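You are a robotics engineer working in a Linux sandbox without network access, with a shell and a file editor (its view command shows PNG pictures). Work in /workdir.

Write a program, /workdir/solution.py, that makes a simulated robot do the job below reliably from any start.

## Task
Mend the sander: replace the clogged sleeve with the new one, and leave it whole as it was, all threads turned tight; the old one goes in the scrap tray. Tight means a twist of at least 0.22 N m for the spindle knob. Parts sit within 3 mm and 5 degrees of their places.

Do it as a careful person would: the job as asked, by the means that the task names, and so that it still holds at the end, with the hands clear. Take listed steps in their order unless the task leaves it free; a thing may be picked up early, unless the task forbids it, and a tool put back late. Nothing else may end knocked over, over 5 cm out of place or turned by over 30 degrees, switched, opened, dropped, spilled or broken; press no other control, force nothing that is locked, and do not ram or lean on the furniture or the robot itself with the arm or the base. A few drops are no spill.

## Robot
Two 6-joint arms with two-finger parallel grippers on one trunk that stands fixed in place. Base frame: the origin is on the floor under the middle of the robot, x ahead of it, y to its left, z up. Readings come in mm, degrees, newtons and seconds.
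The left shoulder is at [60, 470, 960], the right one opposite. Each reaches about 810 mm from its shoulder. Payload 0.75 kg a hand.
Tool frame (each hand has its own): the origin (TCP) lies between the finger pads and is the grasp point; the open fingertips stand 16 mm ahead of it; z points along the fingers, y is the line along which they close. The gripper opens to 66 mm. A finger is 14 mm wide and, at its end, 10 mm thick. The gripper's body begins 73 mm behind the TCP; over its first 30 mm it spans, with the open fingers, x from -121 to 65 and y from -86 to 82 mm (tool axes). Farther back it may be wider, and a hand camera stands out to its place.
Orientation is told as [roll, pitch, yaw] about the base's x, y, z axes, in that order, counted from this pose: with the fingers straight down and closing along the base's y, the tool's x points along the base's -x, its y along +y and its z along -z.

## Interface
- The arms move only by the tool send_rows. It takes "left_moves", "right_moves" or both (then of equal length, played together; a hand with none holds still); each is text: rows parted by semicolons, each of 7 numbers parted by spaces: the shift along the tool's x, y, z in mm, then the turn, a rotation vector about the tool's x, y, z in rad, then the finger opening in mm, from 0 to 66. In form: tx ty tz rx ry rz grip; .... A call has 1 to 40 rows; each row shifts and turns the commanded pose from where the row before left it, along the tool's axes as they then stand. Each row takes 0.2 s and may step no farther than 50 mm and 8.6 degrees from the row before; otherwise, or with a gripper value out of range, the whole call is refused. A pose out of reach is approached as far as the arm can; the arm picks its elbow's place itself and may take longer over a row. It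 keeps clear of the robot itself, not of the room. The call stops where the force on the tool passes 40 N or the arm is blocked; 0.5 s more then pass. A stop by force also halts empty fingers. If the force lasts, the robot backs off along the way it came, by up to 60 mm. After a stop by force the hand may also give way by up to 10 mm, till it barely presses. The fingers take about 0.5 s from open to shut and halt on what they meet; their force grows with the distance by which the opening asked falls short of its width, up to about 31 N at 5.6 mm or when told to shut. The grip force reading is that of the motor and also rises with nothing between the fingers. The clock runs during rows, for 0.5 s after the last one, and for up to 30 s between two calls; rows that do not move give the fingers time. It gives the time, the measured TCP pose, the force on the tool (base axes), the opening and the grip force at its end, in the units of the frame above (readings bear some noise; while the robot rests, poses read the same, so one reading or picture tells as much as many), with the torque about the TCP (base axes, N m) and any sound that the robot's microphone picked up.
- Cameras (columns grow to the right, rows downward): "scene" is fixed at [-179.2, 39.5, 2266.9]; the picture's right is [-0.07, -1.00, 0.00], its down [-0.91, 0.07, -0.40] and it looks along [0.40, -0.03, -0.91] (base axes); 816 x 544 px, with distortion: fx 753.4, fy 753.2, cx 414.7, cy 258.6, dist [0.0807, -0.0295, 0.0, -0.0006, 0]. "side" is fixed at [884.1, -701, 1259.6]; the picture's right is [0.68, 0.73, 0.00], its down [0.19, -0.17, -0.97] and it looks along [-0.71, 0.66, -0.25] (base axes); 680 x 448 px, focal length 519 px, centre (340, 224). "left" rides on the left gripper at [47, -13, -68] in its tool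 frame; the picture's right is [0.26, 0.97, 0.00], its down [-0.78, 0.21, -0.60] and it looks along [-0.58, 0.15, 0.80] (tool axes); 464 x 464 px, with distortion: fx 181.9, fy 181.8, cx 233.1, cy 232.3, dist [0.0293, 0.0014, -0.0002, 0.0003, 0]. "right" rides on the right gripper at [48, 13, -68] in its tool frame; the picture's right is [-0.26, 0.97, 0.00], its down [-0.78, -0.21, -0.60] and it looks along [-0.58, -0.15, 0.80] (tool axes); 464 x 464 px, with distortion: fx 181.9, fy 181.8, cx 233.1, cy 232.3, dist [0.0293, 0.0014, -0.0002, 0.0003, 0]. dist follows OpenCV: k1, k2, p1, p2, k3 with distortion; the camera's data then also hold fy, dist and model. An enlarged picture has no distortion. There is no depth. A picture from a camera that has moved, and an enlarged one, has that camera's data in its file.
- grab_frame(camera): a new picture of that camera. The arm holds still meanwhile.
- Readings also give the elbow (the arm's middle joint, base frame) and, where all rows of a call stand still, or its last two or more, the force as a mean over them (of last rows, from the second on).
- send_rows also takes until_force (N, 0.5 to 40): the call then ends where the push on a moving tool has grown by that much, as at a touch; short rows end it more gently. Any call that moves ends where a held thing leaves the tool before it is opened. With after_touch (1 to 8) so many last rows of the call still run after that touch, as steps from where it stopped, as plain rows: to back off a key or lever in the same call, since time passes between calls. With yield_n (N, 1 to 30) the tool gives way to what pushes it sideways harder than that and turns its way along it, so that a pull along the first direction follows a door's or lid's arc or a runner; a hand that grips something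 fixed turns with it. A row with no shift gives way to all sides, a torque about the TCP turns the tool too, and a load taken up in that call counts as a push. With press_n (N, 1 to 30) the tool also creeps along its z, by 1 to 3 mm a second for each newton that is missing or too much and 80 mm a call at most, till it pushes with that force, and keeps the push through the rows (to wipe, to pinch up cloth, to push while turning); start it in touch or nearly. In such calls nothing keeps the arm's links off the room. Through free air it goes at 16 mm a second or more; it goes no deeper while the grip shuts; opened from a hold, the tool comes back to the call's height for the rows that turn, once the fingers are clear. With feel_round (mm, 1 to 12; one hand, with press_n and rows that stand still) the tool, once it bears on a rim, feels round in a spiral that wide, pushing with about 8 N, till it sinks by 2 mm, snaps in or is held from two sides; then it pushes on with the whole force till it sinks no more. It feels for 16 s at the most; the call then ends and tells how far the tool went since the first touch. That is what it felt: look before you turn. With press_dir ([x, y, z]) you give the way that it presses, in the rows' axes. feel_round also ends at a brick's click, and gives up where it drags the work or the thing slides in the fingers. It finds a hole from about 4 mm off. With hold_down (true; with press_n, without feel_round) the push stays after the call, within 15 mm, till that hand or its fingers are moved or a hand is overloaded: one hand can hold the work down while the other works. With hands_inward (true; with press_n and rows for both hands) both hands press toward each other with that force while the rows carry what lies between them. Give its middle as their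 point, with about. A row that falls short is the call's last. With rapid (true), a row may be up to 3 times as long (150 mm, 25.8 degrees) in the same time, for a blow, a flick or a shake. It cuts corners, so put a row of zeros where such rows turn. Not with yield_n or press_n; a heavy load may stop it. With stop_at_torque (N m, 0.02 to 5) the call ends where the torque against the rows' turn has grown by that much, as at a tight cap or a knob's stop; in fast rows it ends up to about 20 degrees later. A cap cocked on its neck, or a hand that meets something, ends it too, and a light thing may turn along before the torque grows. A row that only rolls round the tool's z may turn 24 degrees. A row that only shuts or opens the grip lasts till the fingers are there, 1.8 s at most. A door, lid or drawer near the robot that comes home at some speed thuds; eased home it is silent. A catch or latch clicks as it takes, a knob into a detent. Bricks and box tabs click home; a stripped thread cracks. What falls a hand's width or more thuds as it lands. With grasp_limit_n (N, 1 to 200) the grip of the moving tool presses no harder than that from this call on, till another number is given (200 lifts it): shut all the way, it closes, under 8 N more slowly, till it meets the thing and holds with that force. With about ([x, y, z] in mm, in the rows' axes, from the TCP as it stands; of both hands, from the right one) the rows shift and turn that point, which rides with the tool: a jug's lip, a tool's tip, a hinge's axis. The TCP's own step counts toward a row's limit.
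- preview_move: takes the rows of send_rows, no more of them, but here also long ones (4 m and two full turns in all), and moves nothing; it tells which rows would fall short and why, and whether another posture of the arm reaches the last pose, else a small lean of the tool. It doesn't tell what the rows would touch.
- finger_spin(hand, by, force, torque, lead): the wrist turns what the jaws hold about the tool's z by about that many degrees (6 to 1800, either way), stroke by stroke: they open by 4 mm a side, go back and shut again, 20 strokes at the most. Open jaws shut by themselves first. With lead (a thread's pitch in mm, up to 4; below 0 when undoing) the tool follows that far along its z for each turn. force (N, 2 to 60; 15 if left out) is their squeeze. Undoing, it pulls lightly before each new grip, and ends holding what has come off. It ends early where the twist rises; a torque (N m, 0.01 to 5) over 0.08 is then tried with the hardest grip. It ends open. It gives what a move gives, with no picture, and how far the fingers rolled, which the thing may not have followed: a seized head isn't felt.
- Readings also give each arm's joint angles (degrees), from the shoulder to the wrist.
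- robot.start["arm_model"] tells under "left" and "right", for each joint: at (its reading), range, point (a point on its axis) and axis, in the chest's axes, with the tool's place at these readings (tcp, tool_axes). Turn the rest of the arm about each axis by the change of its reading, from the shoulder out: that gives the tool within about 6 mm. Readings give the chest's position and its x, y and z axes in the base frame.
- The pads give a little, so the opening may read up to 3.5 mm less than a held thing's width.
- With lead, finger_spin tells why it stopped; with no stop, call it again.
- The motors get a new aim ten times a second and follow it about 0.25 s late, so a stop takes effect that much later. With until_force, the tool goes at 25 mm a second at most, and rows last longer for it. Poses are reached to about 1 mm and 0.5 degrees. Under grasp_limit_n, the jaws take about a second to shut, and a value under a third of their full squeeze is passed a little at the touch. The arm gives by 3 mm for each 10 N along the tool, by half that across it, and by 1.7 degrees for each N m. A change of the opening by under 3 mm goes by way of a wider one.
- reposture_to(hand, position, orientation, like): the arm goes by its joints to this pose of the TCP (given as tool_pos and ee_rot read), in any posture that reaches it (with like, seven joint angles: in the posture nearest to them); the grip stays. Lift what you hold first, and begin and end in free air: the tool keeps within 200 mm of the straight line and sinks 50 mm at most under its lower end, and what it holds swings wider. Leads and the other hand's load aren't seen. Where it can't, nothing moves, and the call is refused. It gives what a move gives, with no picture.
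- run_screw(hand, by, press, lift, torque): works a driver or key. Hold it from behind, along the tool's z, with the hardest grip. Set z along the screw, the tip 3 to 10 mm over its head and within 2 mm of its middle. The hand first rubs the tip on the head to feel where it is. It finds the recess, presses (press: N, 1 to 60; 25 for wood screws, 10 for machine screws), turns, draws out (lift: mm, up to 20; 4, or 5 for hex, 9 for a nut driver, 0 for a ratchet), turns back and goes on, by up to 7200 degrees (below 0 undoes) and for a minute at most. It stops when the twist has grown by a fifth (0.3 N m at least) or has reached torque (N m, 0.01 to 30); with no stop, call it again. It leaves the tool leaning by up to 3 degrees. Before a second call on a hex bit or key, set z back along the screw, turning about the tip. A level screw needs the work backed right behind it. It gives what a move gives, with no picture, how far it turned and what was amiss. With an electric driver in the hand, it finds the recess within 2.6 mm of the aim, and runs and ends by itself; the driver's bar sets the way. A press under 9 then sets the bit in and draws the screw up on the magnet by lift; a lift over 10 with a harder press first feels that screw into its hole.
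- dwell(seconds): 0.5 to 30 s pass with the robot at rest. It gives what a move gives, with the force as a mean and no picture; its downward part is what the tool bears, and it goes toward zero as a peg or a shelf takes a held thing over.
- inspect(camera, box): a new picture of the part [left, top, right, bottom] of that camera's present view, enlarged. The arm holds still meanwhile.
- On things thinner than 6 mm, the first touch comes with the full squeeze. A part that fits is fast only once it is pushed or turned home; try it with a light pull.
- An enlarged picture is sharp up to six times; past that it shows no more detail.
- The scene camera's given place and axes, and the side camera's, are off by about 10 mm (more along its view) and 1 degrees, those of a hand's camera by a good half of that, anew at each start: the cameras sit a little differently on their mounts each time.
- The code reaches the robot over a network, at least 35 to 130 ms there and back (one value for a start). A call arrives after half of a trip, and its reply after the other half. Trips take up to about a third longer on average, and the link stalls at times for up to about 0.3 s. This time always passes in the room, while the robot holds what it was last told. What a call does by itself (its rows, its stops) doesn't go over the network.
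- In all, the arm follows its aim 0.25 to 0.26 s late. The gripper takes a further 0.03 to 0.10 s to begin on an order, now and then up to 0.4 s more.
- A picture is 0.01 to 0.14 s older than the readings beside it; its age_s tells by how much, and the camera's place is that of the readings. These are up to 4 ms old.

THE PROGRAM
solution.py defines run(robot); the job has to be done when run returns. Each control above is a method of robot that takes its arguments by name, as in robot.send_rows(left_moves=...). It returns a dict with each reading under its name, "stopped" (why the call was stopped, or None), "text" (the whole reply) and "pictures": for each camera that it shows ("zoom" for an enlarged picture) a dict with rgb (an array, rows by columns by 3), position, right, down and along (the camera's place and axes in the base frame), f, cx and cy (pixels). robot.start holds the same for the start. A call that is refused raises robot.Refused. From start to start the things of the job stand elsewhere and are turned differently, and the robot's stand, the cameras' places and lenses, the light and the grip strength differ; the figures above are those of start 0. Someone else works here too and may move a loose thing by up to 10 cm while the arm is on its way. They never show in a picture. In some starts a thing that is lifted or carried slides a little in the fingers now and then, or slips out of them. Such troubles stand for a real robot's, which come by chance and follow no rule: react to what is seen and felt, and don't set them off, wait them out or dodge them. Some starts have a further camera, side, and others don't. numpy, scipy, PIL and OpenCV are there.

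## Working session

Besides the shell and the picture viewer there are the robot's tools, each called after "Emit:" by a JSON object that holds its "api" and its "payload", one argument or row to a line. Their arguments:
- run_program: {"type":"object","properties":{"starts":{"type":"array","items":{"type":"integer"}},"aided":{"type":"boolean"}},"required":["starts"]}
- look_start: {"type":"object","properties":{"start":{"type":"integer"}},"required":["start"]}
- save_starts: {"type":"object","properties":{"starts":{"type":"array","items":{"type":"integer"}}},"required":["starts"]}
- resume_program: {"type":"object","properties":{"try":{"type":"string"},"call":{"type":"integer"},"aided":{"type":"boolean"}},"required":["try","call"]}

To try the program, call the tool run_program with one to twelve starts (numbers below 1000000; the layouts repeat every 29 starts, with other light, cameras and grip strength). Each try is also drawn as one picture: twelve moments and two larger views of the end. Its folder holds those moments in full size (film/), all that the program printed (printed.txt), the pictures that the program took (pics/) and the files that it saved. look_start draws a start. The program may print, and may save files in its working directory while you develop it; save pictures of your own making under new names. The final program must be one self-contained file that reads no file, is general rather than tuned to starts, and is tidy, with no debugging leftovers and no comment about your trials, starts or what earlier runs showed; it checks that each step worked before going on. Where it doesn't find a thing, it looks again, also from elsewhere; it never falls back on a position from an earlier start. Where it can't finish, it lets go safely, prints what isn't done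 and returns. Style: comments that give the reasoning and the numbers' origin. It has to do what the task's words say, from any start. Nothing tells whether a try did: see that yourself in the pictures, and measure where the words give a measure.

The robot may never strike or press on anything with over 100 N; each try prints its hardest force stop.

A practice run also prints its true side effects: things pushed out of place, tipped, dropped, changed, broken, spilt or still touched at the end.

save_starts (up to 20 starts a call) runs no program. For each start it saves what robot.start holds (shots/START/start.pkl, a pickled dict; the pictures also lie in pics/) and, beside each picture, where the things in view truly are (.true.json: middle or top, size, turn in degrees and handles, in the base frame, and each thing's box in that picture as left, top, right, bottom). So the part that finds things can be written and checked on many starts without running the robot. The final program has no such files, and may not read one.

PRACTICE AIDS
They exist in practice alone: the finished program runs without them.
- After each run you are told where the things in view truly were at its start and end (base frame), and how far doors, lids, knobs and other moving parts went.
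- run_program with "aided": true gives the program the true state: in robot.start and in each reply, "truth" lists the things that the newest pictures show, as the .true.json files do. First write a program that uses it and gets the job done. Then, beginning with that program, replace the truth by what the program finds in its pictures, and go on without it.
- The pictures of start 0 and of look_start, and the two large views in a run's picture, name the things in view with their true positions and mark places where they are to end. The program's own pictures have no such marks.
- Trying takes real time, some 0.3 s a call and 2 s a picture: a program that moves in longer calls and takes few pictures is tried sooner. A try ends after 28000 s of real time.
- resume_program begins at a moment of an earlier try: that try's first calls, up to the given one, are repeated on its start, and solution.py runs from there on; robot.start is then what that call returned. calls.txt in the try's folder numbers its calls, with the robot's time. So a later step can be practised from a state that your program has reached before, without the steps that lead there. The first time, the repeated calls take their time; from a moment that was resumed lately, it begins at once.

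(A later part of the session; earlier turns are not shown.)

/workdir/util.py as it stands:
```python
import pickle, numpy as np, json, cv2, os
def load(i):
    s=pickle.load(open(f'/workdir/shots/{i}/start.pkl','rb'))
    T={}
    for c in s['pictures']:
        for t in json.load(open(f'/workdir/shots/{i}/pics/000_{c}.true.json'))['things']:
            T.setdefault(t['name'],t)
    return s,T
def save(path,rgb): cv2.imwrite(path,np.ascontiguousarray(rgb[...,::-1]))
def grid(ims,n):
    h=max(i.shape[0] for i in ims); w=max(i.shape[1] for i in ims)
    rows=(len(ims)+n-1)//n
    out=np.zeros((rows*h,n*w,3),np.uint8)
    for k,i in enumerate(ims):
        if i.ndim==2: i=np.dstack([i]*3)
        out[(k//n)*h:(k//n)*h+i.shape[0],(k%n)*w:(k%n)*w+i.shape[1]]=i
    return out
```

View /workdir/v/m1.png

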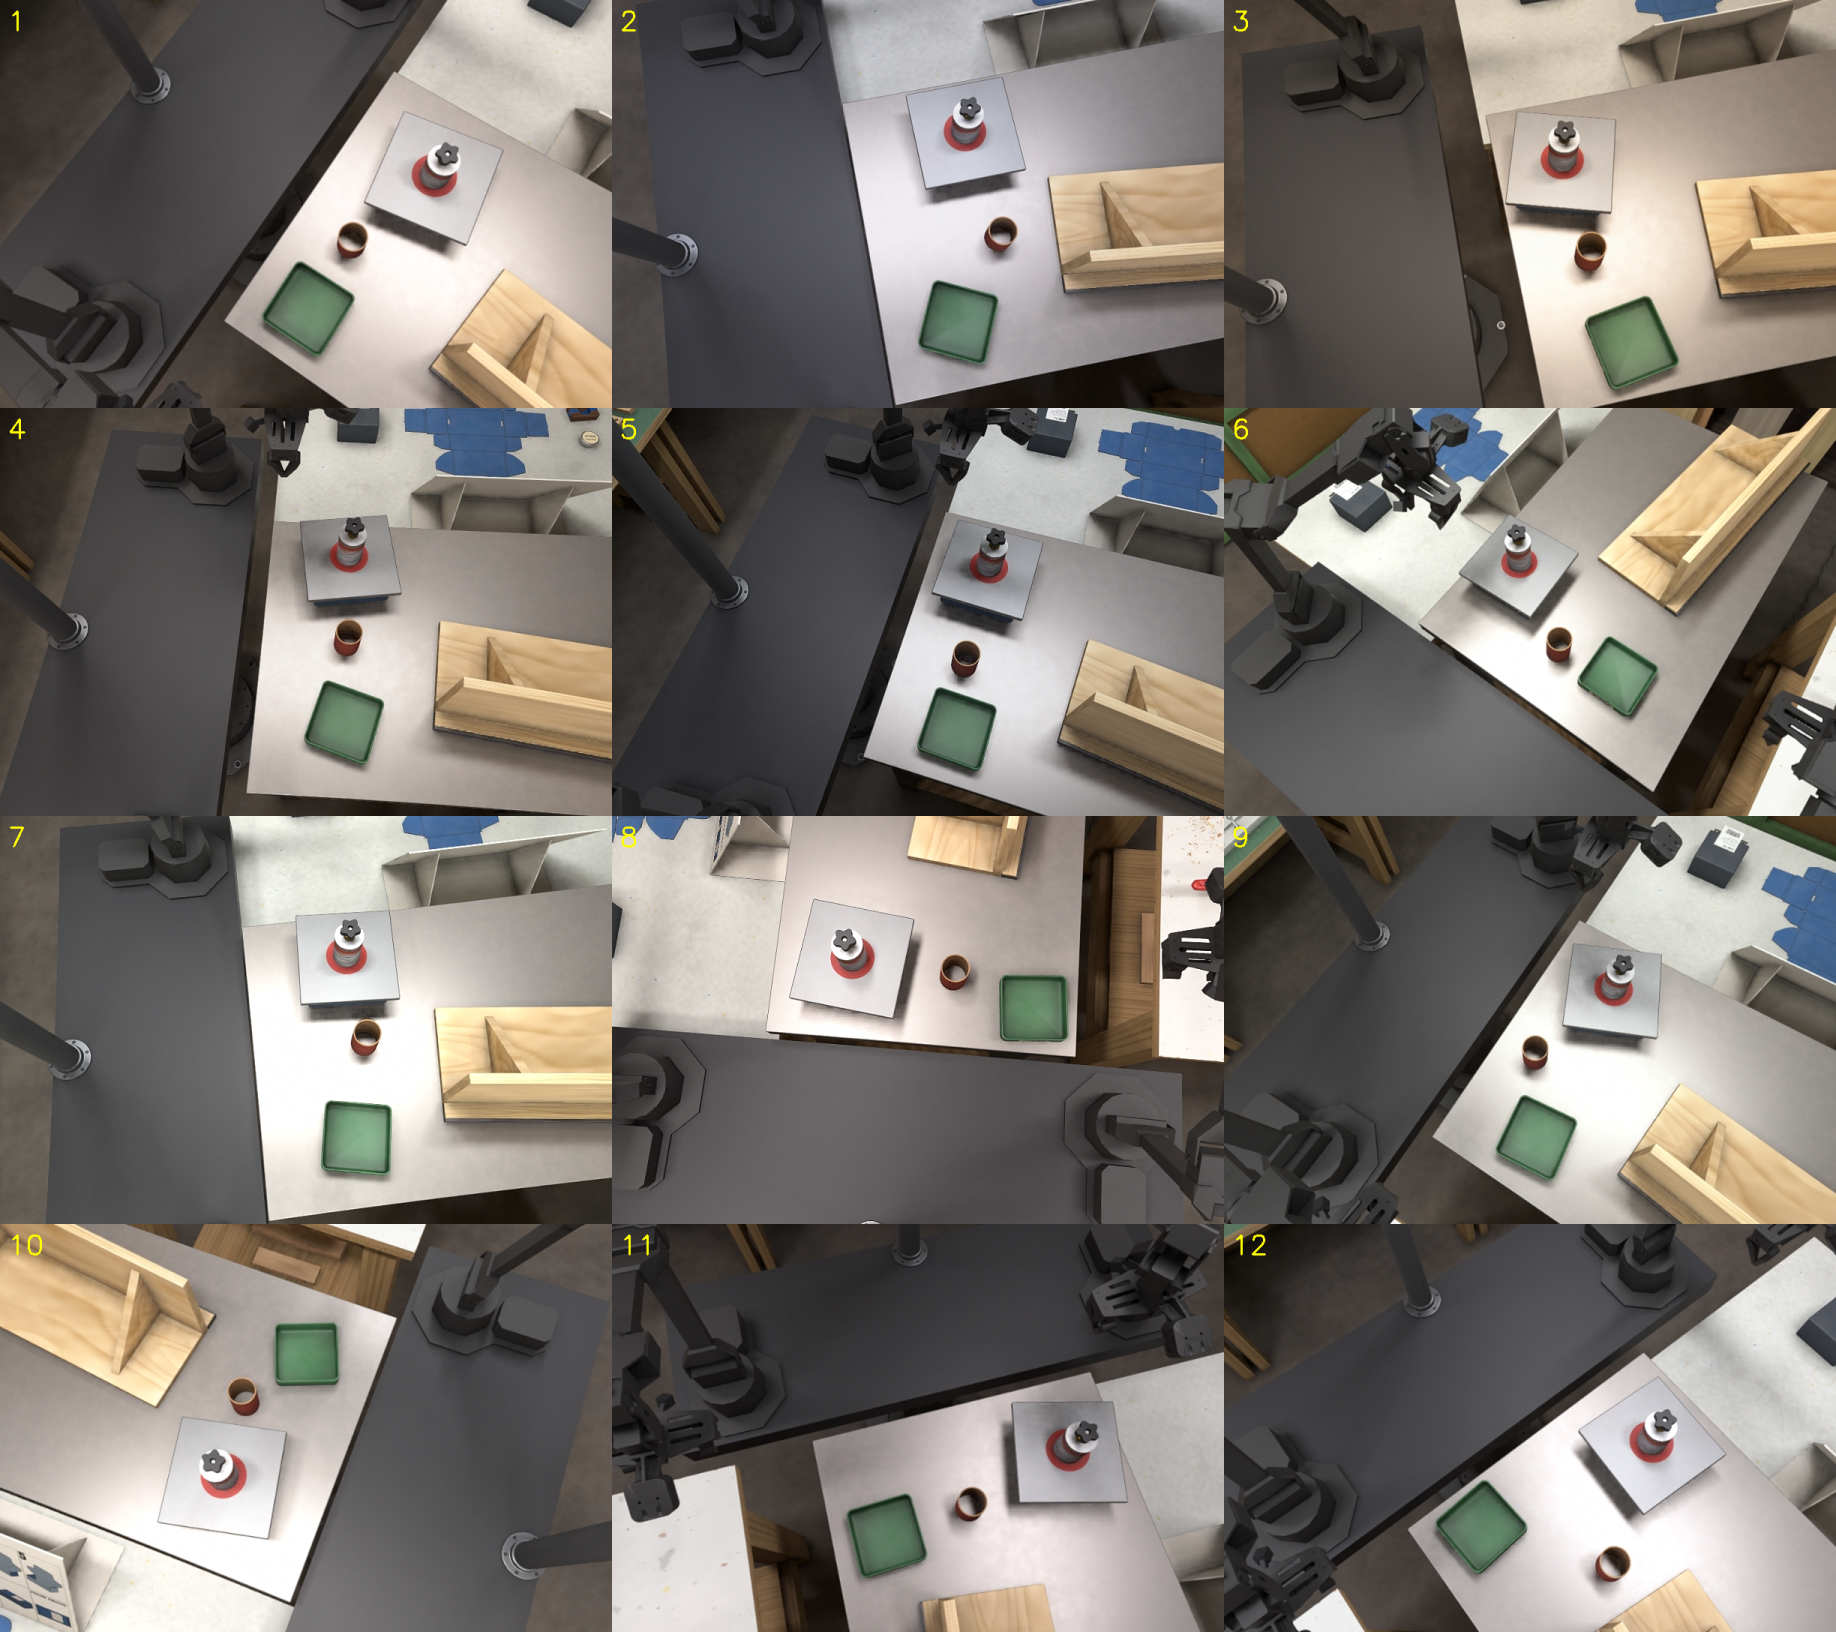

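View /workdir/v/z0.png

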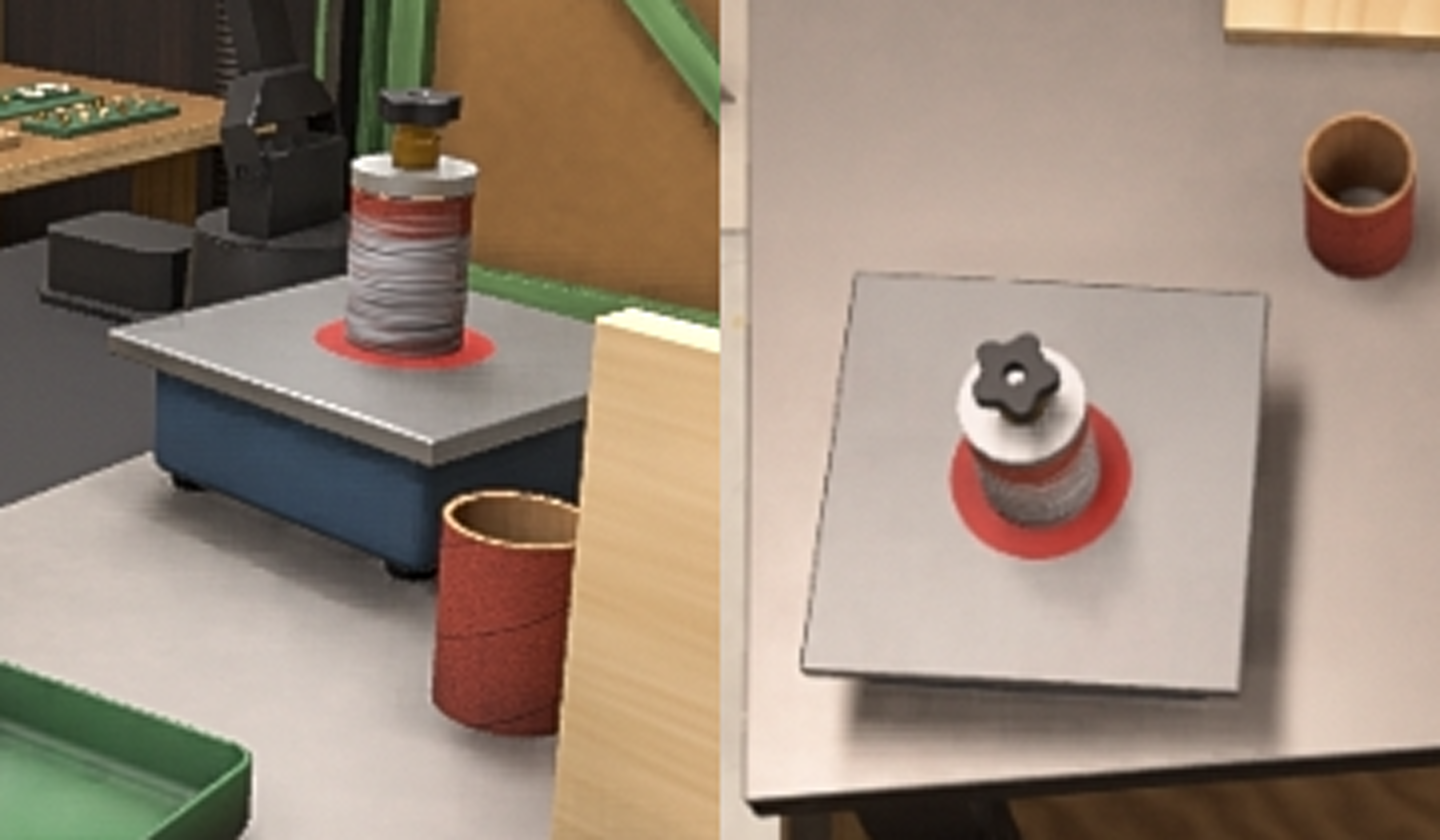

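```bash
cd /workdir; cat > solution.py <<'E'
import json, pickle, numpy as np
def run(robot):
    s=robot.start
    print(list(s.keys()))
    print(json.dumps(s.get('arm_model'),default=lambda a:a.tolist()))
    print([a for a in dir(robot) if not a.startswith('_')])
    r=robot.preview_move(left_moves="-100 -350 80 0 0 0 66")
    print(r['text'])
    r=robot.send_rows(left_moves="0 0 -10 0 0 0 66")
    print(r['text']); print(r.keys(), r['pictures'].keys())
    print(r.get('truth'))
    r=robot.inspect(camera='left',box=[150,150,310,310])
    print(r['text']); print({k:(v.shape if k=='rgb' else v) for k,v in r['pictures']['zoom'].items()})
    r=robot.grab_frame(camera='scene')
    print(r['text'][:300]); print(r.keys())
E
```

```text
(no output)
```

Emit:
{"api": "run_program", "payload": {
  "starts": [0],
  "aided": true
}}

```text
start 0: the program ran to its end; ended at 1 s after 4 calls; force stops 0; side effects: none; picture: runs/003_start0/film.png
truly, at the start (base frame, mm): spindle sander middle [357.0, 145.0, 984.0], turned -98.0 degrees; new sleeve middle [510.0, -16.0, 926.0], turned -87.0 degrees; drum washer middle [357.0, 145.0, 1047.0], turned -98.0 degrees; spacer collar middle [357.0, 145.0, 1059.0], turned -98.0 degrees; spindle knob middle [357.0, 145.0, 1076.0], turned -98.0 degrees; clogged sleeve middle [357.0, 145.0, 1004.0], turned -98.0 degrees; tray top [445.0, -232.0, 892.0], turned -83.0 degrees; scrap tray middle [445.0, -232.0, 903.0], turned -83.0 degrees; hand brush middle [590.0, -650.0, 939.0], turned -85.0 degrees
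truly, at the end (base frame, mm): spindle sander middle [357.0, 145.0, 984.0], turned -98.0 degrees; new sleeve middle [510.0, -16.0, 926.0], turned -87.0 degrees; drum washer middle [357.0, 145.0, 1047.0], turned -98.0 degrees; spacer collar middle [357.0, 145.0, 1059.0], turned -98.0 degrees; spindle knob middle [357.0, 145.0, 1076.0], turned -98.0 degrees; clogged sleeve middle [357.0, 145.0, 1004.0], turned -98.0 degrees; tray top [445.0, -232.0, 892.0], turned -83.0 degrees; scrap tray middle [445.0, -232.0, 903.0], turned -83.0 degrees; hand brush middle [590.0, -650.0, 939.0], turned -85.0 degrees
_rot: [-0.1, 0.7, -0.3]
right_wrist_force: [-1.3, -0.2, -0.8]
right_ft_torque: [0.01, -0.09, 0.04]
right_finger_gap: 65.9
right_grip_force: 0.1
right_joint angles: [-0.1, -19.1, 0.0, 90.9, -0.1, 109.0, 0.1]
right_elbow: [19.2, -468.4, 1264.2]
left joints allow a turn about the tool's z of: [170.0, -170.0]
chest position: [0.4, -0.5, 960.7]
chest axes: [[1.0, 0.0, 0.0], [0.0, 1.0, 0.0], [0.0, 0.0, 1.0]]
dict_keys(['stopped', 'text', 'time', 'left_tool_pos', 'left_ee_rot', 'left_wrist_force', 'left_ft_torque', 'left_finger_gap', 'left_grip_force', 'left_joint angles', 'left_elbow', 'right_tool_pos', 'right_ee_rot', 'right_wrist_force', 'right_ft_torque', 'right_finger_gap', 'right_grip_force', 'right_joint angles', 'right_elbow', "left joints allow a turn about the tool's z of", 'chest position', 'chest axes', 'truth', 'pictures']) dict_keys([])
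[{'name': 'spindle sander', 'centre': [357.0, 145.0, 984.0], 'size': [200.0, 200.0, 192.0], 'yaw': -98.0, 'tilt': 0, 'foot_top_z': [888.0, 1080.0]}, {'name': 'new sleeve', 'centre': [510.0, -16.0, 926.0], 'size': [55.0, 55.0, 76.0], 'yaw': -87.0, 'tilt': 0, 'foot_top_z': [888.0, 964.0]}, {'name': 'drum washer', 'centre': [357.0, 145.0, 1047.0], 'size': [56.0, 56.0, 9.0], 'yaw': -98.0, 'tilt': 0, 'foot_top_z': [1043.0, 1052.0]}, {'name': 'spacer collar', 'centre': [357.0, 145.0, 1059.0], 'size': [22.0, 22.0, 14.0], 'yaw': -98.0, 'tilt': 0, 'foot_top_z': [1052.0, 1066.0]}, {'name': 'spindle knob', 'centre': [357.0, 145.0, 1076.0], 'size': [39.0, 37.0, 20.0], 'yaw': -98.0, 'tilt': 0, 'foot_top_z': [1066.0, 1086.0]}, {'name': 'clogged sleeve', 'centre': [357.0, 145.0, 1004.0], 'size': [55.0, 55.0, 76.0], 'yaw': -98.0, 'tilt': 0, 'foot_top_z': [966.0, 1042.0]}, {'name': 'tray', 'top': [445.0, -232.0, 892.0], 'size': [124.0, 124.0], 'yaw': -83.0}, {'name': 'scrap tray', 'centre': [445.0, -232.0, 903.0], 'size': [130.0, 130.0, 30.0], 'yaw': -83.0, 'tilt': 0, 'foot_top_z': [888.0, 918.0]}, {'name': 'hand brush', 'centre': [590.0, -650.0, 939.0], 'size': [284.0, 36.0, 78.0], 'yaw': -85.0, 'tilt': 0, 'foot_top_z': [900.0, 978.0], 'handles': [[583.0, -566.0, 963.0]]}]
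2.91 times; it has an f, cx and cy of its own
{'position': array([ 254.1,  458.6, 1236.7]), 'right': array([-0.256 ,  0.9667,  0.0037]), 'down': array([0.7847, 0.2056, 0.5848]), 'along': array([ 0.5645,  0.1527, -0.8112]), 'f': 530.2, 'cx': 240.9, 'cy': 238.3, 'age_s': 0.024, 'rgb': (464, 464, 3)}
taken
dict_keys(['stopped', 'text', 'taken', 'truth', 'pictures'])
```

```bash
cd /workdir; ls -R runs/003_start0; head -c 4500 runs/003_start0/printed.txt; cat runs/003_start0/calls.txt
```

```text
runs/003_start0:
calls.txt
film
film.png
pics
printed.txt
solution.py

runs/003_start0/film:
00_0s.png
01_0s.png
02_0s.png
03_1s.png
04_1s.png
05_1s.png
06_1s.png
07_1s.png
08_1s.png
09_1s.png
10_1s.png
11_1s.png

runs/003_start0/pics:
000_left.json
000_left.png
000_right.json
000_right.png
000_scene.json
000_scene.png
000_side.json
000_side.png
003_zoom.json
003_zoom.png
004_scene.json
004_scene.png
['stopped', 'text', 'time', 'left_tool_pos', 'left_ee_rot', 'left_wrist_force', 'left_ft_torque', 'left_finger_gap', 'left_grip_force', 'left_joint angles', 'left_elbow', 'right_tool_pos', 'right_ee_rot', 'right_wrist_force', 'right_ft_torque', 'right_finger_gap', 'right_grip_force', 'right_joint angles', 'right_elbow', 'chest position', 'chest axes', 'truth', 'pictures', 'arm_model']
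{"left": {"at": [-0.16, -19.11, 0.0, 90.88, -0.05, 108.92, -0.19], "range": [[-175.0, 175.0], [-104.0, 70.0], [0.0, 0.0], [2.0, 178.0], [-175.0, 175.0], [-105.0, 126.0], [-175.0, 175.0]], "point": [[60.0, 470.0, -48.1], [60.0, 470.0, 0.0], [60.0, 470.0, 0.0], [18.0, 469.9, 303.0], [208.0, 470.4, 365.5], [303.0, 470.7, 396.8], [301.7, 470.8, 292.1]], "axis": [[0.0, 0.0, -1.0], [-0.0028, 1.0, 0.0], [0.0, 0.0, 0.0], [-0.0028, 1.0, 0.0], [-0.9498, -0.0026, -0.3128], [-0.0031, 1.0, 0.0009], [0.0121, -0.0008, 0.9999]], "slides": [false, false, false, false, false, false, false], "tcp": [300.6, 470.8, 197.1], "tool_axes": [[-0.9999, -0.0006, 0.0113], [-0.0006, 1.0, 0.0008], [-0.0113, 0.0008, -0.9999]]}, "right": {"at": [-0.08, -19.12, 0.0, 90.93, -0.08, 108.95, 0.14], "range": [[-175.0, 175.0], [-104.0, 70.0], [0.0, 0.0], [2.0, 178.0], [-175.0, 175.0], [-105.0, 126.0], [-175.0, 175.0]], "point": [[60.0, -470.0, -48.0], [60.0, -470.0, 0.0], [60.0, -470.0, 0.0], [18.0, -469.9, 303.0], [208.0, -470.2, 365.4], [303.0, -470.3, 396.6], [301.6, -470.5, 291.9]], "axis": [[0.0, 0.0, 1.0], [0.0014, 1.0, 0.0], [0.0, 0.0, 0.0], [0.0014, 1.0, 0.0], [0.95, -0.0013, 0.3121], [0.0018, 1.0, -0.0013], [-0.0134, -0.0013, -0.9999]], "slides": [false, false, false, false, false, false, false], "tcp": [300.4, -470.6, 196.9], "tool_axes": [[-0.9999, 0.0051, 0.0126], [0.0051, 1.0, -0.0013], [-0.0126, -0.0013, -0.9999]]}}
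['Refused', 'start']
every row is in reach
time: 1.0
left_tool_pos: [301.1, 471.9, 1166.0]
left_ee_rot: [0.0, 0.7, 0.0]
left_wrist_force: [-2.4, 0.2, -1.6]
left_ft_torque: [0.0, -0.08, 0.01]
left_finger_gap: 66.0
left_grip_force: 0.1
left_joint angles: [-0.2, -18.5, 0.0, 88.5, 0.0, 110.9, -0.2]
left_elbow: [21.0, 467.1, 1262.9]
right_tool_pos: [300.1, -470.6, 1156.5]
right_ee_rot: [-0.1, 0.7, -0.3]
right_wrist_force: [-1.3, -0.2, -0.8]
right_ft_torque: [0.01, -0.09, 0.04]
right_finger_gap: 65.9
right_grip_force: 0.1
right_joint angles: [-0.1, -19.1, 0.0, 90.9, -0.1, 109.0, 0.1]
right_elbow: [19.2, -468.4, 1264.2]
left joints allow a turn about the tool's z of: [170.0, -170.0]
chest position: [0.4, -0.5, 960.7]
chest axes: [[1.0, 0.0, 0.0], [0.0, 1.0, 0.0], [0.0, 0.0, 1.0]]
dict_keys(['stopped', 'text', 'time', 'left_tool_pos', 'left_ee_rot', 'left_wrist_force', 'left_ft_torque', 'left_finger_gap', 'left_grip_force', 'left_joint angles', 'left_elbow', 'right_tool_pos', 'right_ee_rot', 'right_wrist_force', 'right_ft_torque', 'right_finger_gap', 'right_grip_force', 'right_joint angles', 'right_elbow', "left joints allow a turn about the tool's z of", 'chest position', 'chest axes', 'truth', 'pictures']) dict_keys([])
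[{'name': 'spindle sander', 'centre': [357.0, 145.0, 984.0], 'size': [200.0, 200.0, 192.0], 'yaw': -98.0, 'tilt': 0, 'foot_top_z': [888.0, 1080.0]}, {'name': 'new sleeve', 'centre': [510.0, -16.0, 926.0], 'size': [55.0, 55.0, 76.0], 'yaw': -87.0, 'tilt': 0, 'foot_top_z': [888.0, 964.0]}, {'name': 'drum washer', 'centre': [357.0, 145.0, 1047.0], 'size': [56.0, 56.0, 9.0], 'yaw': -98.0, 'tilt': 0, 'foot_top_z': [1043.0, 1052.0]}, {'name': 'spacer collar', 'centre': [357.0, 145.0, 1059.0], 'size': [22.0, 22.0, 14.0], 'yaw': -98.0, 'tilt': 0, 'foot_top_z': [1052.0, 1066.0]}, {'name': 'spindle knob', 'centre': [357.0, 145.0, 1076.0], 'size': [39.0, 37.0, 20.0], 'yaw': -98.0, 'tilt': 0, 'foot_top_z': [1066.0, 1086.0]}, {'name': 'clogged sleeve', 'centre': [357.0, 145.0, 1004.0], 'size': [55.0, 55.0, 76.0], 'yaw': -98.0, 'tilt': 0, 'foot_top_z': [966.0, 1042.0]}, {'name': 'tray', 'top': [445.0, -232.0, 892.0], 'size': [124.0, 124.0], 'yaw': -83.0}, {'name': 'scrap tray', 'centre': [445.0, -232.0, 903.0], 'size': [130.0, 130.0, 30.0], 'yaw': -83.0, 'tilt': 0, 'foot_top_z': [888.0, 918.0]}, {'name': 'hand brush', 'centre': [590.0, -650.0, 939.0], 'size': [284.0, 36.0, 78.0], 'yaw': -85.0, 'tilt': 0, 'foot_top_z': [900.0, 978.0], 'handles': [[583.0, -566.0, 963.0]]}]
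2.91 times; it has an f, cx and cy of its own
{'position': array([ 254.1,  458.6, 1236.7]), 'right': array([-0.256 ,  0.9667,  0.0037]), 'down': array([0.7847, 0.2056, 0.5848]), 'along':1 0.1 s preview_move
2 1.0 s send_rows
3 1.1 s inspect
4 1.2 s grab_frame
```

```bash
cd /workdir; python3 - <<'E'
from util import *
for i in range(29):
    s,T=load(i)
    S=np.array(T['spindle sander']['centre'][:2]);N=np.array(T['new sleeve']['centre'][:2]);Y=np.array(T['tray']['top'][:2])
    L=np.array([60,470]);R=np.array([60,-470])
    d=np.linalg.norm(S-L)
    print(i,'sander dL %.0f zmax(vertical) %.0f az %.0f'%(d,960-199.7+np.sqrt(605.9**2-d*d),np.degrees(np.arctan2(*(S-L)[::-1]))),'dR %.0f'%np.linalg.norm(S-R),'| new dL %.0f dR %.0f, from sander'%(np.linalg.norm(N-L),np.linalg.norm(N-R)),N-S,'| tray dL %.0f dR %.0f'%(np.linalg.norm(Y-L),np.linalg.norm(Y-R)),Y-S,'yaw',T['spindle sander']['yaw'])
E
mkdir -p src; cat > src/exp_base.py <<'E'
import json, pickle, numpy as np, cv2
from scipy.spatial.transform import Rotation as Rot
R0=np.diag([-1.,1.,-1.])
SH={'left':np.array([60,470,960.]),'right':np.array([60,-470,960.])}
def rot_of(rpy): return Rot.from_euler('xyz',rpy,degrees=True).as_matrix()@R0
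def rpy_of(R): return Rot.from_matrix(R@R0).as_euler('xyz',degrees=True)
def rv(R): return Rot.from_matrix(R).as_rotvec()
def ex(v): return Rot.from_rotvec(v).as_matrix()
def facing(hand,p,tilt=0,spin=0):
    d=np.asarray(p)[:2]-SH[hand][:2]
    return rot_of([0,-tilt,np.degrees(np.arctan2(d[1],d[0]))])@ex([0,0,np.radians(spin)])
LOG=[]
def f1(v): return np.array2string(np.asarray(v,float),precision=1,suppress_small=True,separator=',').replace(' ','')
class Arm:
    def __init__(s,robot,hand):
        s.robot=robot;s.h=hand;s.take(robot.start);s.cp=s.p.copy();s.cR=s.R.copy();s.g=66 if s.gap>63 else s.gap
    def take(s,r):
        s.r=r;h=s.h
        s.p=np.array(r[h+'_tool_pos']);s.R=rot_of(r[h+'_ee_rot']);s.gap=r[h+'_finger_gap'];s.F=np.array(r[h+'_wrist_force']);s.q=r[h+'_joint angles'];s.T=r[h+'_ft_torque']
    def show(s,tag=''):
        print(tag,'t',s.r['time'],'p',f1(s.p),'cmd-p',f1(s.cp-s.p),'rpy',f1(rpy_of(s.R)),'dR',f1(np.degrees(rv(s.cR@s.R.T))),'F',f1(s.F),'T',s.T,'gap',s.gap,s.r[s.h+'_grip_force'],'q',f1(s.q),s.r['stopped'] or '')
    def rows(s,p,R,step=25,deg=6,g=None,n=None,hold=0):
        if g is not None: s.g=g
        w=rv(s.cR.T@R)
        n=n or max(1,int(np.ceil(max(np.linalg.norm(p-s.cp)/step,np.degrees(np.linalg.norm(w))/deg))))
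        d=(p-s.cp)/n;out=[]
        for k in range(n):
            t=s.cR.T@d
            out.append('%.3f %.3f %.3f %.5f %.5f %.5f %.1f'%(*t,*(w/n),s.g))
            s.cR=s.cR@ex(w/n);s.cp=s.cp+d
        return out+['0 0 0 0 0 0 %.1f'%s.g]*hold
    def send(s,rows,**k):
        for i in range(0,len(rows),40):
            r=s.robot.send_rows(**{s.h+'_moves':';'.join(rows[i:i+40])},**k);s.take(r)
            if r['stopped']: break
        return r
    def cmd(s,p,R=None,step=25,deg=6,g=None,n=None,hold=0,**k):
        return s.send(s.rows(np.asarray(p,float),s.cR if R is None else R,step,deg,g,n,hold),**k)
    def goto(s,p,R,it=2,**k):
        for i in range(it):
            s.cmd(s.cp+(np.asarray(p)-s.p),R@s.R.T@s.cR,**k)
    def snap(s,tag,cam=None,box=None):
        r=s.robot.inspect(camera=cam or s.h,box=box) if box else s.robot.grab_frame(camera=cam or s.h)
        pic=list(r['pictures'].values())[0]
        LOG.append(dict(tag=tag,hand=s.h,cam=cam or s.h,box=box,pic=pic,p=s.p.copy(),R=s.R.copy(),gap=s.gap,q=s.q,truth=r.get('truth')))
        return pic
def dump(): pickle.dump(LOG,open('log.pkl','wb'))
def truth(r,name):
    for t in r['truth']:
        if t['name']==name: return t
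E
cat > src/e1.py <<'E'
def run(robot):
    A=Arm(robot,'left');S=np.array(truth(robot.start,'spindle sander')['centre']);S[2]=0
    Z=np.array([0,0,1.])
    A.show('start')
    A.cmd(S+1160*Z,facing('left',S,20));A.show('cmd');A.snap('a')
    A.goto(S+1160*Z,facing('left',S,20),1);A.show('g1')
    A.goto(S+1160*Z,facing('left',S,20),1);A.show('g2')
    A.goto(S+1160*Z,facing('left',S,20),1);A.show('g3')
    A.goto(S+1125*Z,facing('left',S,0),1);A.show('v1')
    A.goto(S+1125*Z,facing('left',S,0),1);A.show('v2');A.snap('v')
    A.snap('vz',box=[116,60,348,292])
    for g in (40,20,0,66):
        A.cmd(A.cp,g=g,hold=2);A.show('g%d'%g);A.snap('g%d'%g)
    for ax in range(3):
        for d in (1,1,1,1,1,-1,-1,-1,-1,-1,-1,-1,1,1):
            v=np.zeros(3);v[ax]=d
            A.cmd(A.cp+v);print(ax,d,f1(A.p),f1(A.cp-A.p),f1(A.F))
    u=(S-SH['left'])*[1,1,0];u/=np.linalg.norm(u)
    A.goto(S+1140*Z-60*u,facing('left',S,0));A.show('b');A.snap('b')
    A.goto(S+1120*Z-70*u,facing('left',S,45));A.show('c');A.snap('c')
    A.goto(S+1040*Z-90*u,facing('left',S,45));A.show('d');A.snap('d')
    A.snap('dz',box=[116,116,348,348])
    A.snap('side',cam='side');A.snap('scene',cam='scene')
    dump()
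E
cat src/exp_base.py src/e1.py > solution.py
```

```text
0 sander dL 440 zmax(vertical) 1177 az -48 dR 683 | new dL 662 dR 639, from sander [ 153. -161.] | tray dL 801 dR 453 [  88. -377.] yaw -98.0
1 sander dL 512 zmax(vertical) 1084 az -45 dR 685 | new dL 618 dR 499, from sander [ -65. -181.] | tray dL 749 dR 390 [ -67. -328.] yaw -81.0
2 sander dL 513 zmax(vertical) 1083 az -46 dR 677 | new dL 693 dR 532, from sander [  28. -209.] | tray dL 770 dR 350 [ -87. -354.] yaw -90.0
3 sander dL 497 zmax(vertical) 1107 az -45 dR 688 | new dL 645 dR 550, from sander [  14. -181.] | tray dL 808 dR 465 [  47. -352.] yaw -107.0
4 sander dL 472 zmax(vertical) 1141 az -41 dR 726 | new dL 605 dR 580, from sander [   4. -178.] | tray dL 746 dR 458 [   1. -347.] yaw -82.0
5 sander dL 434 zmax(vertical) 1183 az -43 dR 717 | new dL 598 dR 541, from sander [   4. -207.] | tray dL 726 dR 453 [  23. -344.] yaw -92.0
6 sander dL 501 zmax(vertical) 1102 az -44 dR 691 | new dL 590 dR 483, from sander [-102. -182.] | tray dL 725 dR 390 [ -79. -320.] yaw -89.0
7 sander dL 495 zmax(vertical) 1109 az -47 dR 672 | new dL 637 dR 545, from sander [  17. -168.] | tray dL 781 dR 382 [ -30. -357.] yaw -94.0
8 sander dL 477 zmax(vertical) 1134 az -55 dR 611 | new dL 648 dR 441, from sander [  -3. -198.] | tray dL 782 dR 285 [ -57. -360.] yaw -97.0
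9 sander dL 479 zmax(vertical) 1131 az -44 dR 697 | new dL 602 dR 484, from sander [ -74. -204.] | tray dL 772 dR 445 [  18. -348.] yaw -67.0
10 sander dL 499 zmax(vertical) 1103 az -51 dR 638 | new dL 653 dR 525, from sander [  35. -164.] | tray dL 741 dR 372 [ -43. -303.] yaw -78.0
11 sander dL 467 zmax(vertical) 1147 az -42 dR 716 | new dL 650 dR 578, from sander [  48. -204.] | tray dL 798 dR 477 [  59. -375.] yaw -104.0
12 sander dL 482 zmax(vertical) 1128 az -44 dR 701 | new dL 713 dR 623, from sander [ 124. -202.] | tray dL 729 dR 372 [ -84. -347.] yaw -93.0
13 sander dL 474 zmax(vertical) 1138 az -34 dR 777 | new dL 570 dR 586, from sander [ -54. -192.] | tray dL 708 dR 481 [ -38. -346.] yaw -75.0
14 sander dL 495 zmax(vertical) 1110 az -46 dR 679 | new dL 614 dR 485, from sander [ -63. -190.] | tray dL 776 dR 506 [  73. -299.] yaw -95.0
15 sander dL 515 zmax(vertical) 1079 az -51 dR 627 | new dL 691 dR 416, from sander [ -42. -230.] | tray dL 863 dR 469 [ 106. -347.] yaw -110.0
16 sander dL 482 zmax(vertical) 1128 az -44 dR 698 | new dL 604 dR 481, from sander [ -78. -207.] | tray dL 780 dR 448 [  23. -353.] yaw -110.0
17 sander dL 491 zmax(vertical) 1115 az -45 dR 688 | new dL 652 dR 414, from sander [-105. -258.] | tray dL 680 dR 552 [  47. -207.] yaw -92.0
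18 sander dL 472 zmax(vertical) 1140 az -55 dR 619 | new dL 656 dR 514, from sander [  71. -173.] | tray dL 811 dR 448 [ 113. -328.] yaw -93.0
19 sander dL 463 zmax(vertical) 1152 az -46 dR 687 | new dL 656 dR 550, from sander [  54. -205.] | tray dL 798 dR 453 [  63. -366.] yaw -112.0
20 sander dL 494 zmax(vertical) 1112 az -52 dR 629 | new dL 728 dR 534, from sander [ 108. -211.] | tray dL 836 dR 437 [  85. -351.] yaw -76.0
21 sander dL 454 zmax(vertical) 1162 az -41 dR 731 | new dL 555 dR 529, from sander [ -75. -190.] | tray dL 760 dR 535 [  87. -330.] yaw -68.0
22 sander dL 492 zmax(vertical) 1113 az -47 dR 673 | new dL 666 dR 600, from sander [  85. -156.] | tray dL 719 dR 380 [ -72. -310.] yaw -87.0
23 sander dL 477 zmax(vertical) 1134 az -45 dR 692 | new dL 574 dR 484, from sander [ -96. -185.] | tray dL 765 dR 425 [   2. -349.] yaw -75.0
24 sander dL 486 zmax(vertical) 1122 az -52 dR 631 | new dL 652 dR 440, from sander [ -28. -209.] | tray dL 780 dR 332 [ -37. -351.] yaw -76.0
25 sander dL 469 zmax(vertical) 1143 az -42 dR 715 | new dL 648 dR 617, from sander [  75. -176.] | tray dL 706 dR 409 [ -64. -331.] yaw -91.0
26 sander dL 474 zmax(vertical) 1137 az -49 dR 660 | new dL 635 dR 432, from sander [ -64. -227.] | tray dL 783 dR 372 [  -9. -364.] yaw -72.0
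27 sander dL 460 zmax(vertical) 1154 az -41 dR 723 | new dL 587 dR 556, from sander [ -20. -184.] | tray dL 786 dR 524 [  93. -348.] yaw -102.0
28 sander dL 480 zmax(vertical) 1130 az -49 dR 661 | new dL 641 dR 539, from sander [  37. -174.] | tray dL 827 dR 425 [  57. -378.] yaw -98.0
```

Emit:
{"api": "run_program", "payload": {
  "starts": [0],
  "aided": true
}}

```text
start 0: the program ran to its end; ended at 63 s after 71 calls; force stops 0; side effects: none; picture: runs/004_start0/film.png
truly, at the start (base frame, mm): spindle sander middle [357.0, 145.0, 984.0], turned -98.0 degrees; new sleeve middle [510.0, -16.0, 926.0], turned -87.0 degrees; drum washer middle [357.0, 145.0, 1047.0], turned -98.0 degrees; spacer collar middle [357.0, 145.0, 1059.0], turned -98.0 degrees; spindle knob middle [357.0, 145.0, 1076.0], turned -98.0 degrees; clogged sleeve middle [357.0, 145.0, 1004.0], turned -98.0 degrees; tray top [445.0, -232.0, 892.0], turned -83.0 degrees; scrap tray middle [445.0, -232.0, 903.0], turned -83.0 degrees; hand brush middle [590.0, -650.0, 939.0], turned -85.0 degrees
truly, at the end (base frame, mm): spindle sander middle [357.0, 145.0, 984.0], turned -98.0 degrees; new sleeve middle [510.0, -16.0, 926.0], turned -87.0 degrees; drum washer middle [357.0, 145.0, 1047.0], turned -98.0 degrees; spacer collar middle [357.0, 145.0, 1059.0], turned -98.0 degrees; spindle knob middle [357.0, 145.0, 1076.0], turned -98.0 degrees; clogged sleeve middle [357.0, 145.0, 1004.0], turned -98.0 degrees; tray top [445.0, -232.0, 892.0], turned -83.0 degrees; scrap tray middle [445.0, -232.0, 903.0], turned -83.0 degrees; hand brush middle [590.0, -650.0, 939.0], turned -85.0 degrees
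4.2] [1.,-1.3,0.9]
0 -1 [360.7,144.3,1128.5] [-1.3,0.7,0.9] [2.4,-2.2,1.7]
0 -1 [360.7,144.3,1128.4] [-2.3,0.7,1.] [2.9,-3.,2.4]
0 -1 [359.6,143.1,1126.8] [-2.2,1.9,2.6] [2.9,-3.7,3.]
0 -1 [358.7,143.5,1126.6] [-2.3,1.5,2.8] [3.4,-4.,3.]
0 -1 [357.2,142.9,1125.7] [-1.8,2.1,3.7] [3.9,-4.4,2.6]
0 1 [357.1,143.,1125.5] [-0.7,2.,3.9] [2.2,-2.6,2.4]
0 1 [357.1,143.,1125.9] [0.3,2.,3.5] [-0.3,0.4,-1.3]
1 1 [359.5,143.1,1125.4] [-2.1,2.9,4.] [2.4,-3.1,1.3]
1 1 [359.3,144.7,1126.4] [-1.9,2.3,3.] [0.7,-2.4,0.8]
1 1 [358.3,144.7,1126.5] [-0.9,3.3,2.9] [3.1,-3.6,2.1]
1 1 [357.6,145.2,1124.3] [-0.2,3.8,5.1] [3.9,-4.,2.2]
1 1 [358.3,145.9,1125.8] [-0.9,4.1,3.6] [3.6,-4.6,2.2]
1 -1 [358.4,146.1,1125.9] [-1.,2.9,3.5] [3.6,-3.8,2.4]
1 -1 [358.3,146.1,1126.] [-0.9,1.9,3.4] [2.,-3.2,1.2]
1 -1 [358.1,146.3,1126.2] [-0.7,0.7,3.2] [-0.6,0.,-1.5]
1 -1 [358.7,145.6,1125.7] [-1.3,0.4,3.7] [-0.7,0.6,-2.5]
1 -1 [358.4,145.3,1126.] [-1.,-0.3,3.4] [-0.5,0.6,-1.3]
1 -1 [358.9,145.3,1129.7] [-1.5,-1.3,-0.3] [-1.9,2.3,-2.2]
1 -1 [356.7,143.4,1130.8] [0.7,-0.4,-1.4] [-3.8,2.7,-2.6]
1 1 [356.8,143.3,1131.3] [0.6,0.7,-1.9] [2.3,-1.3,1.6]
1 1 [356.9,144.9,1129.9] [0.5,0.1,-0.5] [2.7,-3.1,2.5]
2 1 [356.8,144.9,1129.9] [0.6,0.1,0.5] [2.2,-1.3,0.3]
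2 1 [356.8,145.,1129.9] [0.6,0.,1.5] [-1.2,1.1,-1.2]
2 1 [356.9,145.9,1134.] [0.5,-0.9,-1.6] [-1.7,2.8,-2.]
2 1 [356.7,146.1,1134.1] [0.7,-1.1,-0.7] [-2.3,2.1,-2.5]
2 1 [355.5,145.1,1138.6] [1.9,-0.1,-4.2] [-2.6,2.8,-2.5]
2 -1 [355.7,144.8,1138.5] [1.7,0.2,-5.1] [-0.7,0.4,1.7]
2 -1 [357.8,147.,1134.8] [-0.4,-2.,-2.4] [1.2,-1.4,1.7]
2 -1 [355.9,145.3,1134.8] [1.5,-0.3,-3.4] [0.4,0.4,0.6]
2 -1 [357.1,143.9,1132.9] [0.3,1.1,-2.5] [2.2,-1.2,1.8]
2 -1 [357.6,145.1,1131.6] [-0.2,-0.1,-2.2] [2.2,-2.2,2.1]
2 -1 [357.1,143.8,1129.9] [0.3,1.2,-1.5] [1.8,-2.2,0.7]
2 -1 [357.2,143.8,1125.6] [0.2,1.2,1.8] [3.7,-2.3,2.8]
2 1 [357.,144.,1125.6] [0.4,1.,2.8] [-1.2,1.1,-2.4]
2 1 [357.6,143.6,1127.1] [-0.2,1.4,2.3] [-1.8,1.5,-1.5]
b t 55.6 p [315.1,189.2,1141.3] cmd-p [-0.3,3.8,2.3] rpy [-0.1,0.1,-47.7] dR [-1.4,-0.7,0.1] F [2.9,-3.1,2.4] T [0.04, 0.02, 0.02] gap 66.1 0.0 q [47.7,6.4,0.,66.5,0.1,107.2,0.] 
c t 59.6 p [310.9,197.8,1120.2] cmd-p [0.,-0.8,-0.8] rpy [-0.2,-45.7,-47.2] dR [-0.6,0.2,-0.2] F [-1.5,1.7,-1.3] T [0.02, 0.05, 0.02] gap 66.1 0.0 q [47.5,-25.,0.,114.4,0.1,45.,0.1] 
d t 62.1 p [296.5,211.,1039.] cmd-p [-3.6,1.9,0.9] rpy [-0.1,-44.9,-47.5] dR [-0.8,-0.2,0.] F [1.8,-1.6,0.3] T [-0.02, 0.01, -0.02] gap 66.1 0.0 q [47.5,-26.5,0.,130.8,0.6,30.9,-0.6]
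```

```bash
cd /workdir; head -26 runs/004_start0/printed.txt; python3 - <<'E'
from util import *
L=pickle.load(open('runs/004_start0/log.pkl','rb'))
ims=[]
for l in L[:12]:
    im=l['pic']['rgb'].copy()[:464,:464]; cv2.putText(im,l['tag'],(10,30),0,1,(255,255,0),2); ims.append(im)
save('v/e1.png',grid(ims,4))
E
```

```text
start t 0.0 p [300.6,470.5,1158.3] cmd-p [0.,0.,0.] rpy [0.,0.6,0.1] dR [0.,0.,0.] F [0.4,-0.3,0.3] T [-0.01, 0.0, 0.0] gap 66.0 0.0 q [-0.2,-19.1,0.,90.9,-0.1,108.9,-0.2] 
cmd t 3.7 p [358.4,148.7,1155.2] cmd-p [-1.4,-3.7,4.8] rpy [0.3,-19.6,-47.4] dR [-0.5,-0.1,-0.3] F [-2.7,2.5,-1.7] T [-0.05, -0.01, 0.01] gap 66.0 0.1 q [47.4,5.1,0.,67.4,-0.3,88.1,0.] 
g1 t 4.8 p [355.4,143.6,1160.6] cmd-p [0.2,-2.3,4.2] rpy [0.4,-19.9,-48.1] dR [-0.8,0.2,0.1] F [-1.8,3.3,-2.3] T [-0.01, -0.06, -0.01] gap 66.0 0.1 q [47.9,5.6,0.,65.8,-0.4,88.8,-0.2] 
g2 t 5.6 p [356.4,142.5,1160.9] cmd-p [0.8,0.2,3.3] rpy [0.2,-19.9,-47.6] dR [-1.,0.2,0.1] F [-2.6,2.3,-3.1] T [-0.01, -0.07, 0.0] gap 66.0 0.0 q [47.9,5.8,0.,65.5,-0.3,88.9,0.2] 
g3 t 6.4 p [357.5,144.1,1160.7] cmd-p [0.3,1.1,2.6] rpy [-0.1,-19.9,-47.6] dR [-1.,0.1,0.1] F [0.4,-1.5,2.3] T [0.05, 0.03, 0.04] gap 66.0 0.1 q [47.5,5.8,0.,65.5,0.1,88.8,-0.1] 
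v1 t 7.9 p [356.9,146.1,1123.2] cmd-p [0.4,0.,4.4] rpy [-0.3,-0.6,-47.4] dR [-0.3,0.2,0.2] F [-3.1,3.3,-2.7] T [-0.01, -0.04, 0.02] gap 66.0 0.2 q [47.4,19.1,0.,51.4,0.4,108.9,0.2] 
v2 t 8.9 p [357.5,146.3,1126.8] cmd-p [-0.1,-1.3,2.6] rpy [-0.1,0.4,-47.2] dR [-0.5,-0.1,-0.2] F [-2.2,3.4,-2.9] T [-0.08, -0.04, -0.02] gap 66.0 0.0 q [47.3,20.4,0.,49.1,0.1,110.9,0.2] 
g40 t 10.7 p [357.9,146.5,1127.1] cmd-p [-0.5,-1.5,2.3] rpy [0.2,0.4,-47.1] dR [-0.8,0.1,-0.3] F [-2.3,2.7,-1.5] T [0.0, 0.06, 0.01] gap 40.1 0.1 q [47.4,20.5,0.,48.9,-0.2,111.,0.2] 
g20 t 12.3 p [357.8,146.5,1127.2] cmd-p [-0.4,-1.5,2.2] rpy [0.2,0.6,-47.2] dR [-0.9,-0.1,-0.2] F [-3.1,3.4,-2.7] T [-0.04, -0.04, 0.02] gap 20.1 0.1 q [47.4,20.7,0.,48.6,-0.2,111.3,0.] 
g0 t 13.9 p [359.1,144.3,1125.] cmd-p [-1.7,0.7,4.4] rpy [0.2,0.2,-47.2] dR [-0.6,0.2,-0.2] F [1.3,-1.7,2.] T [0.05, 0.07, 0.01] gap 0.2 24.1 q [47.4,20.7,0.,48.8,-0.2,110.7,0.] 
g66 t 15.7 p [359.1,143.9,1126.2] cmd-p [-1.7,1.1,3.2] rpy [0.2,0.5,-47.2] dR [-0.8,0.,-0.2] F [-3.2,4.,-3.1] T [-0.09, -0.05, -0.01] gap 66.1 0.1 q [47.4,20.9,0.,48.4,-0.2,111.4,0.1] 
0 1 [359.5,143.5,1126.4] [-1.1,1.5,3.] [-2.7,3.8,-2.7]
0 1 [359.6,144.,1126.8] [-0.2,1.,2.6] [1.,-1.3,1.4]
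0 1 [358.7,145.8,1134.] [1.7,-0.8,-4.6] [-3.7,3.3,-3.5]
0 1 [358.8,145.8,1134.] [2.6,-0.8,-4.6] [-2.,2.5,-2.6]
0 1 [360.3,145.1,1133.6] [2.1,-0.1,-4.2] [-1.6,2.3,-1.6]
0 -1 [360.4,145.,1133.6] [1.,0.,-4.2] [-0.9,0.7,-0.8]
0 -1 [360.4,145.,1133.6] [-0.,0.,-4.2] [1.,-1.3,0.9]
0 -1 [360.7,144.3,1128.5] [-1.3,0.7,0.9] [2.4,-2.2,1.7]
0 -1 [360.7,144.3,1128.4] [-2.3,0.7,1.] [2.9,-3.,2.4]
0 -1 [359.6,143.1,1126.8] [-2.2,1.9,2.6] [2.9,-3.7,3.]
0 -1 [358.7,143.5,1126.6] [-2.3,1.5,2.8] [3.4,-4.,3.]
0 -1 [357.2,142.9,1125.7] [-1.8,2.1,3.7] [3.9,-4.4,2.6]
0 1 [357.1,143.,1125.5] [-0.7,2.,3.9] [2.2,-2.6,2.4]
0 1 [357.1,143.,1125.9] [0.3,2.,3.5] [-0.3,0.4,-1.3]
1 1 [359.5,143.1,1125.4] [-2.1,2.9,4.] [2.4,-3.1,1.3]
```

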